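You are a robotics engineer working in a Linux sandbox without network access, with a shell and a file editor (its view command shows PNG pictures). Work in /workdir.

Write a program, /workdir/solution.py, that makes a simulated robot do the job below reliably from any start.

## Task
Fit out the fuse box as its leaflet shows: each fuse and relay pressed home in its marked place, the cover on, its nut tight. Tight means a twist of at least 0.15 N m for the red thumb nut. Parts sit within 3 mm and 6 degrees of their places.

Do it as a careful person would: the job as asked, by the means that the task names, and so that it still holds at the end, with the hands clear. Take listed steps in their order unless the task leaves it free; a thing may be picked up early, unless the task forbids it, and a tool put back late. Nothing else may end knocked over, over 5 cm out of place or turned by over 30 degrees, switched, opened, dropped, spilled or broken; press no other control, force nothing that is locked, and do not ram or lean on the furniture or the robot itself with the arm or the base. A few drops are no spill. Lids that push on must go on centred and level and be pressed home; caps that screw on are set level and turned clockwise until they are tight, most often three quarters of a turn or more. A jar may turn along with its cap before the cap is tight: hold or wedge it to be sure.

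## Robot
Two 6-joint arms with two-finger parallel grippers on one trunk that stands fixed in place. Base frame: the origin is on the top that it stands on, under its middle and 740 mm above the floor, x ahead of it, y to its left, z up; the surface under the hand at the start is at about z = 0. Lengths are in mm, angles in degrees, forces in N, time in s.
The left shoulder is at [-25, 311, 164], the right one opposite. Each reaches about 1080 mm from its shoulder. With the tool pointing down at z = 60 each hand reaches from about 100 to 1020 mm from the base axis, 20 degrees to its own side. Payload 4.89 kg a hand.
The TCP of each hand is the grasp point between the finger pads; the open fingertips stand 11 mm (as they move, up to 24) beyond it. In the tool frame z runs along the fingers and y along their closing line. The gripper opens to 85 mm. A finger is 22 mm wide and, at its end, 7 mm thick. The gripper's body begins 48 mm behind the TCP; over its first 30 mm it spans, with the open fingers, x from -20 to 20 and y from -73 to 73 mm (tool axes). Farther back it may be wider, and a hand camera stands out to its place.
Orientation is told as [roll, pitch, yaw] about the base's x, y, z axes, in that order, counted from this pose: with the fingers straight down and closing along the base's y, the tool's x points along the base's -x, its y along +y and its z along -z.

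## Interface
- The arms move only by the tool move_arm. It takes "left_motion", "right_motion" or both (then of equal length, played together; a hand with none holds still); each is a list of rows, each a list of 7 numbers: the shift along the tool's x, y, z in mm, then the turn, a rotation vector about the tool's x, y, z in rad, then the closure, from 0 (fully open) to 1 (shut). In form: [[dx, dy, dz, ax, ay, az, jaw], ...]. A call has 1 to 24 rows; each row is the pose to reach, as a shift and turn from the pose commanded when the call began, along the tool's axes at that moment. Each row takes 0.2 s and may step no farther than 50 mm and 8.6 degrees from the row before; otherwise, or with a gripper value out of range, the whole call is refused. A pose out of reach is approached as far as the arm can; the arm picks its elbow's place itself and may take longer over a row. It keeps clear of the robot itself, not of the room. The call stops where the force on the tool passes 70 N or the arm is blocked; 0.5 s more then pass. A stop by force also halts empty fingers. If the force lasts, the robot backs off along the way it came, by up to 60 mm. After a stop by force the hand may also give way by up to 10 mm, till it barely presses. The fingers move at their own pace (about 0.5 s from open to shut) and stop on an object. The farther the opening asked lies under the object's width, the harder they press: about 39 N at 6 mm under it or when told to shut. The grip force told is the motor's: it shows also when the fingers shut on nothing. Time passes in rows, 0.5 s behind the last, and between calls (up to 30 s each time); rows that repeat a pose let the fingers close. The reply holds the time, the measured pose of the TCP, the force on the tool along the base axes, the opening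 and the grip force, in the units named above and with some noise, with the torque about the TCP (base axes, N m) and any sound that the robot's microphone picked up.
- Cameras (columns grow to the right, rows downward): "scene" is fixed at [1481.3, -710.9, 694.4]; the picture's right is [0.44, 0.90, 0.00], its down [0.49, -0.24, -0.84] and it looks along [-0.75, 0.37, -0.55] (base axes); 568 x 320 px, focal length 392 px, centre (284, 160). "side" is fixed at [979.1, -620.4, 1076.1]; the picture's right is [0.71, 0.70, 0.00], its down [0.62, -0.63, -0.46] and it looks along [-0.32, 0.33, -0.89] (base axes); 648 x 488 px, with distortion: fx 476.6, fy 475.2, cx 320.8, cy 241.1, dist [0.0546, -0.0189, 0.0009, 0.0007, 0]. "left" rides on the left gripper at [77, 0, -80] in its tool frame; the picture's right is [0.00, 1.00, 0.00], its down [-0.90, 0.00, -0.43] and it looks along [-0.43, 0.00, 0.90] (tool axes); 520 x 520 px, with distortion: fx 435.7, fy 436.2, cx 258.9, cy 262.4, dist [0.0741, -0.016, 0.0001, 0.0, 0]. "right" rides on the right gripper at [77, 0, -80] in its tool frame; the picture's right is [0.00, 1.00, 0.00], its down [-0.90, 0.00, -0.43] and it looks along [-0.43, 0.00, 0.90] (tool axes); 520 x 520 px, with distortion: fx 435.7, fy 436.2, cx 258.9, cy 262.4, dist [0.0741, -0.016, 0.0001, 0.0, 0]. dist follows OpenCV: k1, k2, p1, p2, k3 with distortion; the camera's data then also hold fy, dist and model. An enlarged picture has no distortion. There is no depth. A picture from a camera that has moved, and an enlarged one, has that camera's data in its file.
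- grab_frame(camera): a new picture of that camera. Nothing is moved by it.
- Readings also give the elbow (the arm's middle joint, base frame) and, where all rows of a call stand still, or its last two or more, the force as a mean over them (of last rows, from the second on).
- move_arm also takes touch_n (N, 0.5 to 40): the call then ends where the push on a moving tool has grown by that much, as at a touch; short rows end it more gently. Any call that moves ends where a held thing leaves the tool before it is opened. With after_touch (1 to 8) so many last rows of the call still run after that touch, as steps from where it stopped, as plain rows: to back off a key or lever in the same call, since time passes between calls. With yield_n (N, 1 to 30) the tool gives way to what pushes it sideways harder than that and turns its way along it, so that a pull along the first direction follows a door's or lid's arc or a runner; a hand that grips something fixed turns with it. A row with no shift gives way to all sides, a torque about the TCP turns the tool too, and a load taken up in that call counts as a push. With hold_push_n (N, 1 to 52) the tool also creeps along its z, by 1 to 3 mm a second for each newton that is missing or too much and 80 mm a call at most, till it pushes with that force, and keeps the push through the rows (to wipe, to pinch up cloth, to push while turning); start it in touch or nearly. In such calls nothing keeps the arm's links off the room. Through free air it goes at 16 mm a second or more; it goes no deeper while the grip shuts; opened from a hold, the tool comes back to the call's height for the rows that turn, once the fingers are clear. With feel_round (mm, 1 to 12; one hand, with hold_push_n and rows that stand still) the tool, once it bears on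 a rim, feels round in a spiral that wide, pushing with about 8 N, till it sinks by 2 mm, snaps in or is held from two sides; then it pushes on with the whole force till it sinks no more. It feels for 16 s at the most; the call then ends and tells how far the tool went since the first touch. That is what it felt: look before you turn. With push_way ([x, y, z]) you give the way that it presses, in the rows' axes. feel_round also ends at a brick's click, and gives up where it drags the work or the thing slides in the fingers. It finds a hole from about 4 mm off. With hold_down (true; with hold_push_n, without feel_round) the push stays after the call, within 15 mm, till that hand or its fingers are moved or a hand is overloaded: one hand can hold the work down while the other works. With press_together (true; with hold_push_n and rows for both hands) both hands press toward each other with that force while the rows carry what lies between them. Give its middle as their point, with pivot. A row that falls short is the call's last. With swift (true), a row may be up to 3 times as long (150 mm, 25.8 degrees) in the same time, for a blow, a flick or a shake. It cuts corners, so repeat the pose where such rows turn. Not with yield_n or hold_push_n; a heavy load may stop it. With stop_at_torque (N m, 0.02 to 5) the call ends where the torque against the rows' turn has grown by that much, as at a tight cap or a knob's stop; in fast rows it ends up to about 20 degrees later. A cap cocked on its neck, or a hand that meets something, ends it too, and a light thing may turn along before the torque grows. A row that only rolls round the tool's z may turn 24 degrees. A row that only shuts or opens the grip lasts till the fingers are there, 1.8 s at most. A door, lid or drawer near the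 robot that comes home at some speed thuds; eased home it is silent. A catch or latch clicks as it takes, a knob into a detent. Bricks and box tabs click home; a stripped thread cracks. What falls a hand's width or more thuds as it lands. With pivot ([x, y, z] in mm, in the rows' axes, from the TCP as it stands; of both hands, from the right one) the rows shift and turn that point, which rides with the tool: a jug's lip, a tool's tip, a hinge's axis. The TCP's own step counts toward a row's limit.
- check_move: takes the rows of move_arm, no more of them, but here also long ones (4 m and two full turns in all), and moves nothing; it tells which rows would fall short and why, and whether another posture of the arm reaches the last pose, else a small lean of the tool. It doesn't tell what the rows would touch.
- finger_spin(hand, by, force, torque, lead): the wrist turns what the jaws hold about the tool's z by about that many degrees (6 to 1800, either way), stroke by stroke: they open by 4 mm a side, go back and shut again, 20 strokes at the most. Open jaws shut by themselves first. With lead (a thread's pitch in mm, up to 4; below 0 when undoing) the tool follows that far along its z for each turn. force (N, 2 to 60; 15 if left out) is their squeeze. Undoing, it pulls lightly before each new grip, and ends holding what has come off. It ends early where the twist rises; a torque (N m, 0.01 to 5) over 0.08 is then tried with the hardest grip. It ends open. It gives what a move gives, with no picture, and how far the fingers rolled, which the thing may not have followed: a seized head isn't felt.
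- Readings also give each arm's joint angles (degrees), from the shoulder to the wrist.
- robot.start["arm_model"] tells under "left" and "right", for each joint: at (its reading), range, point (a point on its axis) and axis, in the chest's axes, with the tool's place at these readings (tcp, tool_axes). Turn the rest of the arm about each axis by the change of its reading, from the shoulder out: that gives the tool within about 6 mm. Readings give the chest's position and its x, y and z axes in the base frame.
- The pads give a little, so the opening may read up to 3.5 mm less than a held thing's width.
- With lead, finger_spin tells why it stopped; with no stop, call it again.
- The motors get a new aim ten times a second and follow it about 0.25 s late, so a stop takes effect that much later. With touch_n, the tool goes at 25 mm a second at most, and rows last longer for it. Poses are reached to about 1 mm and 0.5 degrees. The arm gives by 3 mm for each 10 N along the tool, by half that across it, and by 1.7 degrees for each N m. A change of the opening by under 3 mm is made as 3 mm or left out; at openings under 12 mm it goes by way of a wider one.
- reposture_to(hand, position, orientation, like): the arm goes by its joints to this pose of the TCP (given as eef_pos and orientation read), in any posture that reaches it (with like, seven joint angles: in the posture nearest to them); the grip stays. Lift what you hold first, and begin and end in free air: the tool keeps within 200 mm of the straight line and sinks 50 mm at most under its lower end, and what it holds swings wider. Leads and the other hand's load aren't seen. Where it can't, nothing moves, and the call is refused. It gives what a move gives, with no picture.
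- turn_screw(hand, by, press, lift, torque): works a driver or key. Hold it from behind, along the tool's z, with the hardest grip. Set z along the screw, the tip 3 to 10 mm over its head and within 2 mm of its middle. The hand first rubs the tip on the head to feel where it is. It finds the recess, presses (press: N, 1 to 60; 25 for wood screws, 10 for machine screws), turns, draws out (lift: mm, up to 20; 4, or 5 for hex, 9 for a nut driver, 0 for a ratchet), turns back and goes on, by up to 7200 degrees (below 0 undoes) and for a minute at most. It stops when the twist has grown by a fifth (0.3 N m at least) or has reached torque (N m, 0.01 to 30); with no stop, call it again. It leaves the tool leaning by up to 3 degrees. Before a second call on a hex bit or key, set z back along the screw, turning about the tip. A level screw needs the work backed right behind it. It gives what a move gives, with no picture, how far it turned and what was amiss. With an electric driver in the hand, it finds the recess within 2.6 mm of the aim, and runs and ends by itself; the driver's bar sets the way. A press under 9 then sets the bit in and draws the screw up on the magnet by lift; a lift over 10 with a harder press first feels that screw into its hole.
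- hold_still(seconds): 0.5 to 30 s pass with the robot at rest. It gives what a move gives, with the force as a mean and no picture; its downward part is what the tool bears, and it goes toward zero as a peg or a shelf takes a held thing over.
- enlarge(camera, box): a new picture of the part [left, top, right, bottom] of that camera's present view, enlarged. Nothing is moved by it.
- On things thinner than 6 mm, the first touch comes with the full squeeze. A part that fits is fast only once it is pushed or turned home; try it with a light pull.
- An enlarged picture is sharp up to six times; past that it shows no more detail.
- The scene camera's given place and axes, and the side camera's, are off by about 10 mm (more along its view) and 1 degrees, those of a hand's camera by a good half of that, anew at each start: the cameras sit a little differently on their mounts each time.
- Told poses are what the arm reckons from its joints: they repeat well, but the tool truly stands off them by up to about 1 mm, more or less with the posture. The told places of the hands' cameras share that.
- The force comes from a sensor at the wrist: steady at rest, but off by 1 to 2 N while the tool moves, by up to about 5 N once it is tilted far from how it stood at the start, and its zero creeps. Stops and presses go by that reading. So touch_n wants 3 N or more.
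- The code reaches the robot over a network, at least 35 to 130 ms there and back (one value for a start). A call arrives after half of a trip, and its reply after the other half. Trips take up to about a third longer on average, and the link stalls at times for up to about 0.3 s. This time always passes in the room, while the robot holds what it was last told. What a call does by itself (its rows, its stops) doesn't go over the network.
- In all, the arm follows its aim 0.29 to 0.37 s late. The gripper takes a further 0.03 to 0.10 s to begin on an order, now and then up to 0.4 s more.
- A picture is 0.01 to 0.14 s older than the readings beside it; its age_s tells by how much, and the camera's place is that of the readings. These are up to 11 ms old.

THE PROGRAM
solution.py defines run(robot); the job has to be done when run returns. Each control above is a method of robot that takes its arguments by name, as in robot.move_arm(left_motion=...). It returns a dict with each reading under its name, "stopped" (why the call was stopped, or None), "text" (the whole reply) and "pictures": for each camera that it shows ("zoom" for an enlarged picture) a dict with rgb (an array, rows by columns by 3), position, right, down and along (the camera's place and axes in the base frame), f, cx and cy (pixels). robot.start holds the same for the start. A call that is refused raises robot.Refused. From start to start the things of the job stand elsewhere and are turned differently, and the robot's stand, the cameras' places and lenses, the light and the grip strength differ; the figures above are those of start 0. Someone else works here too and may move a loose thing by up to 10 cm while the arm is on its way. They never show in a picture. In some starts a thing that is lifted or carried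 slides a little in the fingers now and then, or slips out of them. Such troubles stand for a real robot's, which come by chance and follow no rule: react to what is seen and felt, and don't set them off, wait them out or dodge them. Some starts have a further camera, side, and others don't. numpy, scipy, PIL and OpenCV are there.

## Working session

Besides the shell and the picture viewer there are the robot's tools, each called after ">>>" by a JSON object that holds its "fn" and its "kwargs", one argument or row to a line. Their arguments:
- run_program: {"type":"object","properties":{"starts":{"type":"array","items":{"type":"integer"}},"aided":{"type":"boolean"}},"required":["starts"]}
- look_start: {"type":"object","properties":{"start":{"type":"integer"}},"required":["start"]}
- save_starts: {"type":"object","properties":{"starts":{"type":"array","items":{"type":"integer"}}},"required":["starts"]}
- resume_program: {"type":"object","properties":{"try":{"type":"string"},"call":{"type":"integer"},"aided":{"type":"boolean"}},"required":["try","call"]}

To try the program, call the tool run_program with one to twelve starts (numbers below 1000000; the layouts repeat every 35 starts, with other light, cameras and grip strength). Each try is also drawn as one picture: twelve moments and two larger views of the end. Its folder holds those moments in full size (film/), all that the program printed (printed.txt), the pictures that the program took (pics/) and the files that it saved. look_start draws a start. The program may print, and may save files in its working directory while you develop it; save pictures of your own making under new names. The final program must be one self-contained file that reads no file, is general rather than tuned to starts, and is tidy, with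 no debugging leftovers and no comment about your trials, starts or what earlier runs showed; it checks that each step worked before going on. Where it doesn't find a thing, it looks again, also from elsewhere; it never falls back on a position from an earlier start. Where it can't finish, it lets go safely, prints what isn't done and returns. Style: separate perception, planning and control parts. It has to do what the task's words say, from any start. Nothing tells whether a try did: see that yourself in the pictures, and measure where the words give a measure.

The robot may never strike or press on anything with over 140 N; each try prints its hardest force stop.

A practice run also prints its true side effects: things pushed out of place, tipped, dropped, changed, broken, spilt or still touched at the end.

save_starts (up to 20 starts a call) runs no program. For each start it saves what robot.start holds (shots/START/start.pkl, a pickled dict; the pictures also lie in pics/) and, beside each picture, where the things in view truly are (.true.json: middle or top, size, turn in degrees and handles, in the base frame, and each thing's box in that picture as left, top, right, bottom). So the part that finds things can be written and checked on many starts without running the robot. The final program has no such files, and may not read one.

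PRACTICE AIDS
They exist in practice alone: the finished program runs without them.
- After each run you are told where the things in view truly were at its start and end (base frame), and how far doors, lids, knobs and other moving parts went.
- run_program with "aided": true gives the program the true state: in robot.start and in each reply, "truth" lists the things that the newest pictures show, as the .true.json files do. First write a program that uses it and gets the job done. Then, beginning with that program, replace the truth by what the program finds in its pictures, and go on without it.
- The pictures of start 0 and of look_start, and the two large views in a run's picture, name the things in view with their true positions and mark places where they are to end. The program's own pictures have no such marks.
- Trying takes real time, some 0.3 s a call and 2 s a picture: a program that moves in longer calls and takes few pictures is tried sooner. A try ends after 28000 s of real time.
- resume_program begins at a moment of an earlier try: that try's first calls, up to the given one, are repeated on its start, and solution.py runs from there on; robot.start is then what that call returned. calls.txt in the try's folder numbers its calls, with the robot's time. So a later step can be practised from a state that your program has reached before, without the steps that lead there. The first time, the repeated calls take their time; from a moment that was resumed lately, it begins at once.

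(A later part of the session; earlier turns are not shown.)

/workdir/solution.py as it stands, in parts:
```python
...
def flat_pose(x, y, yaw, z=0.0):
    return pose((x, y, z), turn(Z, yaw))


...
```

View /tmp/pair_130.png

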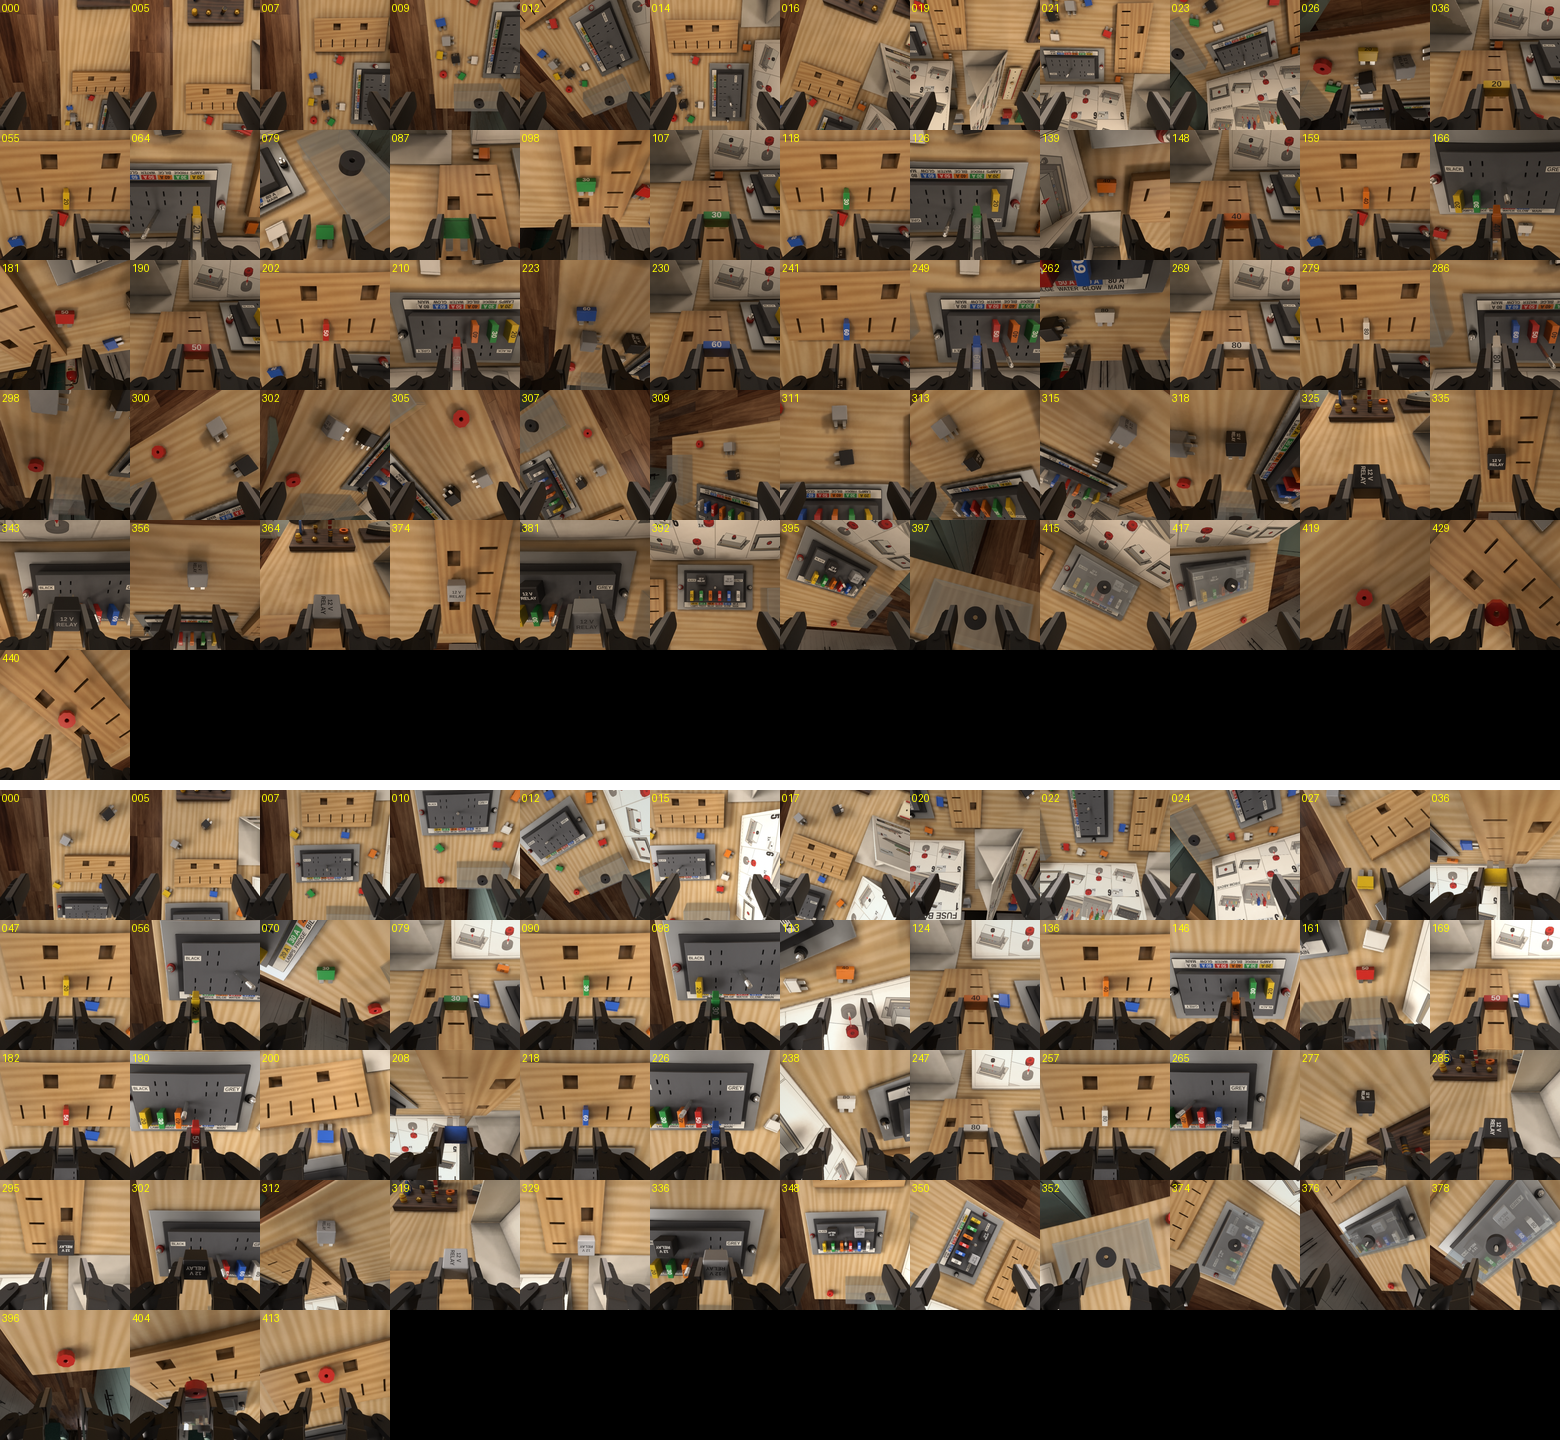

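View /tmp/pair_133.png

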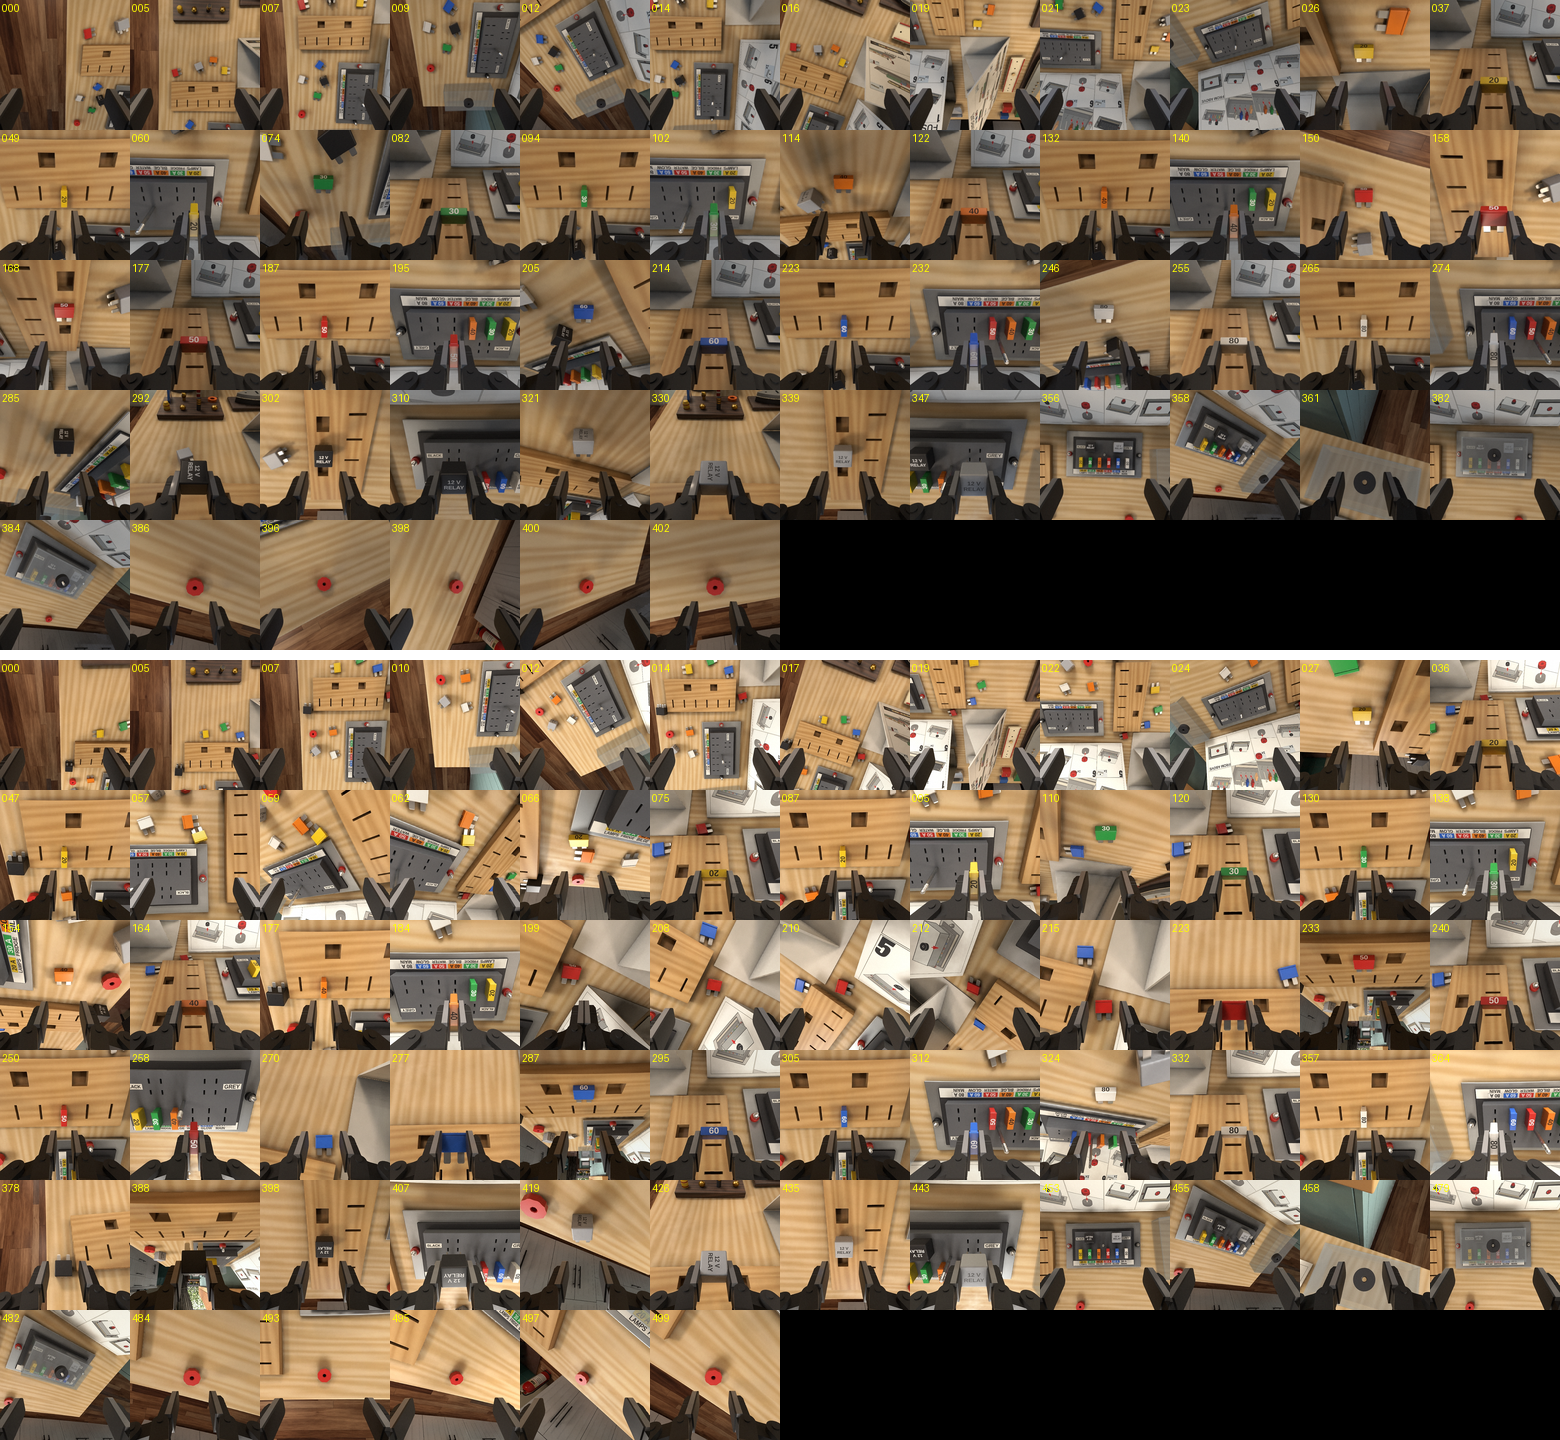

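View /tmp/pair_136.png

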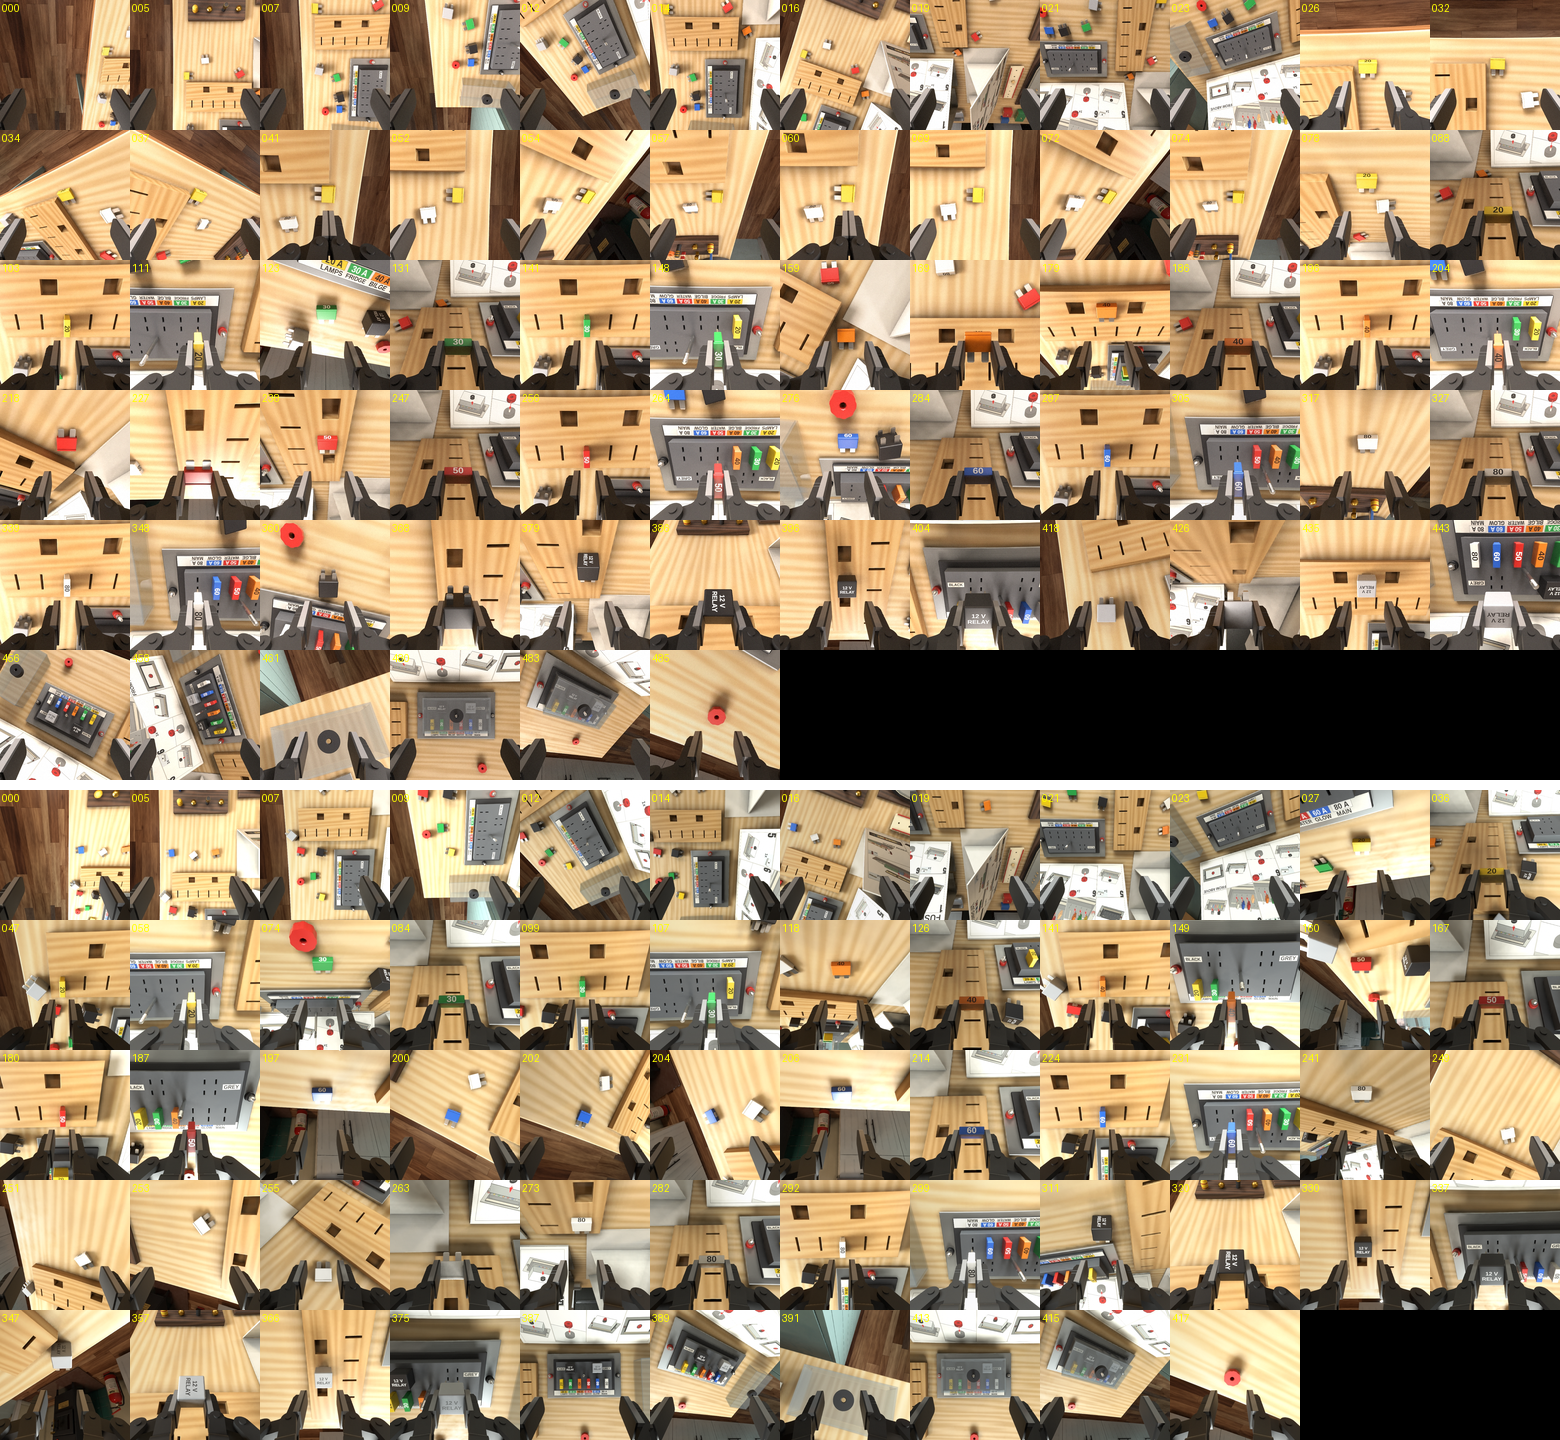

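View /tmp/pair_122.png

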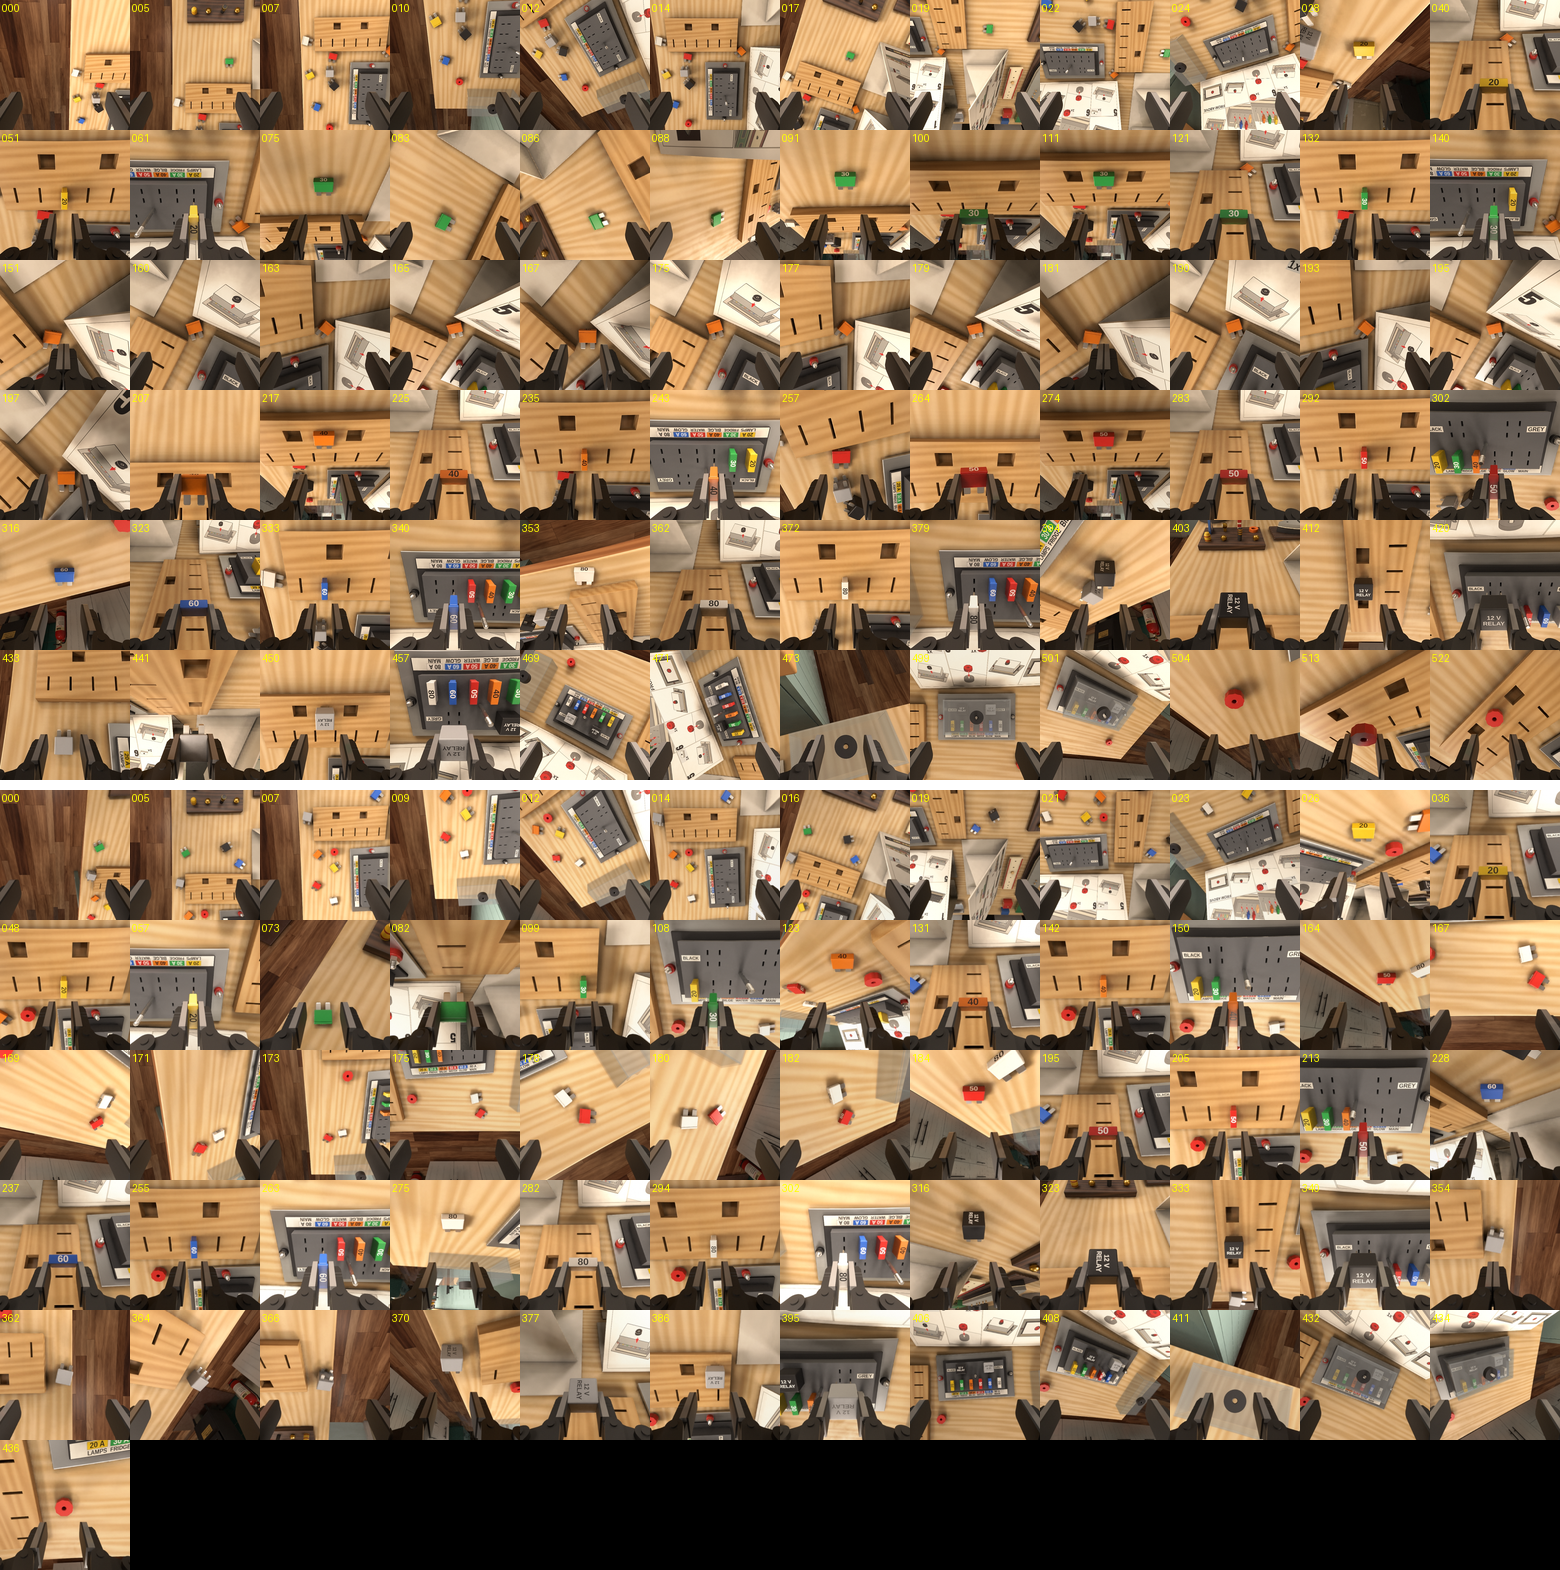

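```bash
cd /workdir && cat > dev/measure33.py <<'E'
import sys; sys.path.insert(0,'/workdir')
import numpy as np, solution as S
D={125:((851,-225,3),(850,-225),[(785,-253),(812,-251),(839,-250),(866,-248),(892,-246),(919,-245),(809,-205),(889,-201)],(851,-225)),
122:((866,-232,0),(867,-232),[(799,-256),(826,-256),(853,-256),(880,-256),(907,-256),(934,-256),(826,-210),(906,-210)],(866,-232)),
129:((865,-234,2),(866,-235),[(798,-261),(825,-260),(852,-258),(879,-258),(906,-257),(933,-256),(824,-213),(904,-210)],(865,-234)),
130:((868,-220,-1),(869,-220),[(800,-243),(827,-243),(854,-243),(881,-244),(908,-244),(935,-244),(828,-197),(908,-198)],(868,-220)),
131:((790,-397,92),(791,-397),[(816,-463),(816,-436),(815,-409),(814,-382),(813,-355),(812,-328),(769,-437),(767,-357)],(790,-397)),
132:((855,-234,-1),(856,-234),[(788,-257),(815,-258),(842,-258),(869,-258),(896,-258),(923,-259),(815,-211),(895,-212)],(855,-234)),
133:((874,-272,-1),(874,-271),[(806,-294),(833,-295),(860,-295),(887,-296),(914,-296),(941,-297),(834,-249),(914,-250)],(874,-272)),
134:((856,-241,3),(857,-240),[(790,-268),(817,-267),(844,-266),(871,-264),(898,-263),(925,-262),(815,-220),(895,-217)],(856,-241)),
135:((866,-241,1),(867,-241),[(798,-266),(825,-265),(852,-265),(879,-264),(906,-265),(933,-265),(826,-219),(906,-218)],(866,-241)),
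136:((858,-235,0),(859,-234),[(791,-259),(818,-259),(845,-259),(872,-259),(899,-259),(926,-259),(818,-212),(898,-213)],(858,-235)),
137:((857,-286,0),(857,-285),[(790,-310),(817,-310),(844,-309),(871,-309),(898,-309),(925,-310),(817,-264),(897,-263)],(857,-286)),
138:((834,-346,109),(834,-347),[(879,-402),(870,-377),(861,-351),(853,-325),(844,-300),(836,-274),(827,-391),(801,-315)],(834,-346))}
for k,(b,c,ps,n) in D.items():
    B=S.flat_pose(*b)
    e=[np.linalg.norm((B@p.seat)[:2,3]-q) for p,q in zip(S.PARTS,ps+[c,n])]
    print(k,'worst offset %.1f mm'%max(e))
E
python3 dev/measure33.py
python3 - <<'E'
import ast,re
src=open('/workdir/solution.py').read(); t=ast.parse(src)
names=set()
for n in ast.walk(t):
    if isinstance(n,(ast.FunctionDef,ast.ClassDef)): names.add(n.name)
for n in t.body:
    if isinstance(n,ast.Assign):
        for x in ast.walk(n):
            if isinstance(x,ast.Name) and isinstance(x.ctx,ast.Store): names.add(x.id)
    if isinstance(n,(ast.Import,ast.ImportFrom)):
        for a in n.names: names.add((a.asname or a.name).split('.')[0])
print('unused:',[x for x in names if len(re.findall(r'\b%s\b'%x,src))<2])
E
grep -n -i -E "\bstart [0-9]|trial run|debug|truth|open\(|pickle|imwrite|\.save|TODO|earlier|practice|print\(" solution.py; sed -n 1,40p solution.py; cmp solution.py runs/033_start138/solution.py && echo same
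```

```text
125 worst offset 1.1 mm
122 worst offset 1.0 mm
129 worst offset 1.4 mm
130 worst offset 1.2 mm
131 worst offset 1.0 mm
132 worst offset 1.2 mm
133 worst offset 1.0 mm
134 worst offset 1.4 mm
135 worst offset 1.5 mm
136 worst offset 1.4 mm
137 worst offset 1.1 mm
138 worst offset 1.3 mm
unused: []
2211:                print(f"Broken off: {setback}.")
2214:                print(f"Not done: the {part.name} ({self.troubles.get(part.name, 'its turn never came')}).")
"""Fits out a fuse box: six fuses, two relays, the cover and its thumb nut.

The right arm does the work and its hand camera does the looking. Parts that
lie flat are stood up on the wooden stand, taken again from above and pressed
home. Every step starts from a fresh look, so a part that was moved, slid or
dropped is simply dealt with where it is now.

Sections: geometry, shapes, perception, planning, control, the job.
Lengths are in mm, angles in degrees, and poses are 4 x 4 matrices.
"""
import itertools
from collections import namedtuple
from functools import lru_cache

import cv2
import numpy as np
from numpy.linalg import inv, norm
from scipy.optimize import least_squares
from scipy.spatial import cKDTree
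from scipy.spatial.transform import Rotation

# ======================================================================
# Geometry
# ======================================================================

X, Y, Z = np.eye(3)
DOWNWARD = np.diag([-1.0, 1.0, -1.0])     # the tool's axes at roll = pitch = yaw = 0


def unit(vector):
    return vector / norm(vector, axis=-1, keepdims=True)


def turn(axis, angle=1.0):
    """Rotation matrix for `angle` degrees about `axis`."""
    return Rotation.from_rotvec(np.radians(angle) * np.asarray(axis, float)).as_matrix()


def pose(place=(0, 0, 0), axes=np.eye(3)):
    """One pose, or a stack of poses from stacks of places and axes."""
same
```

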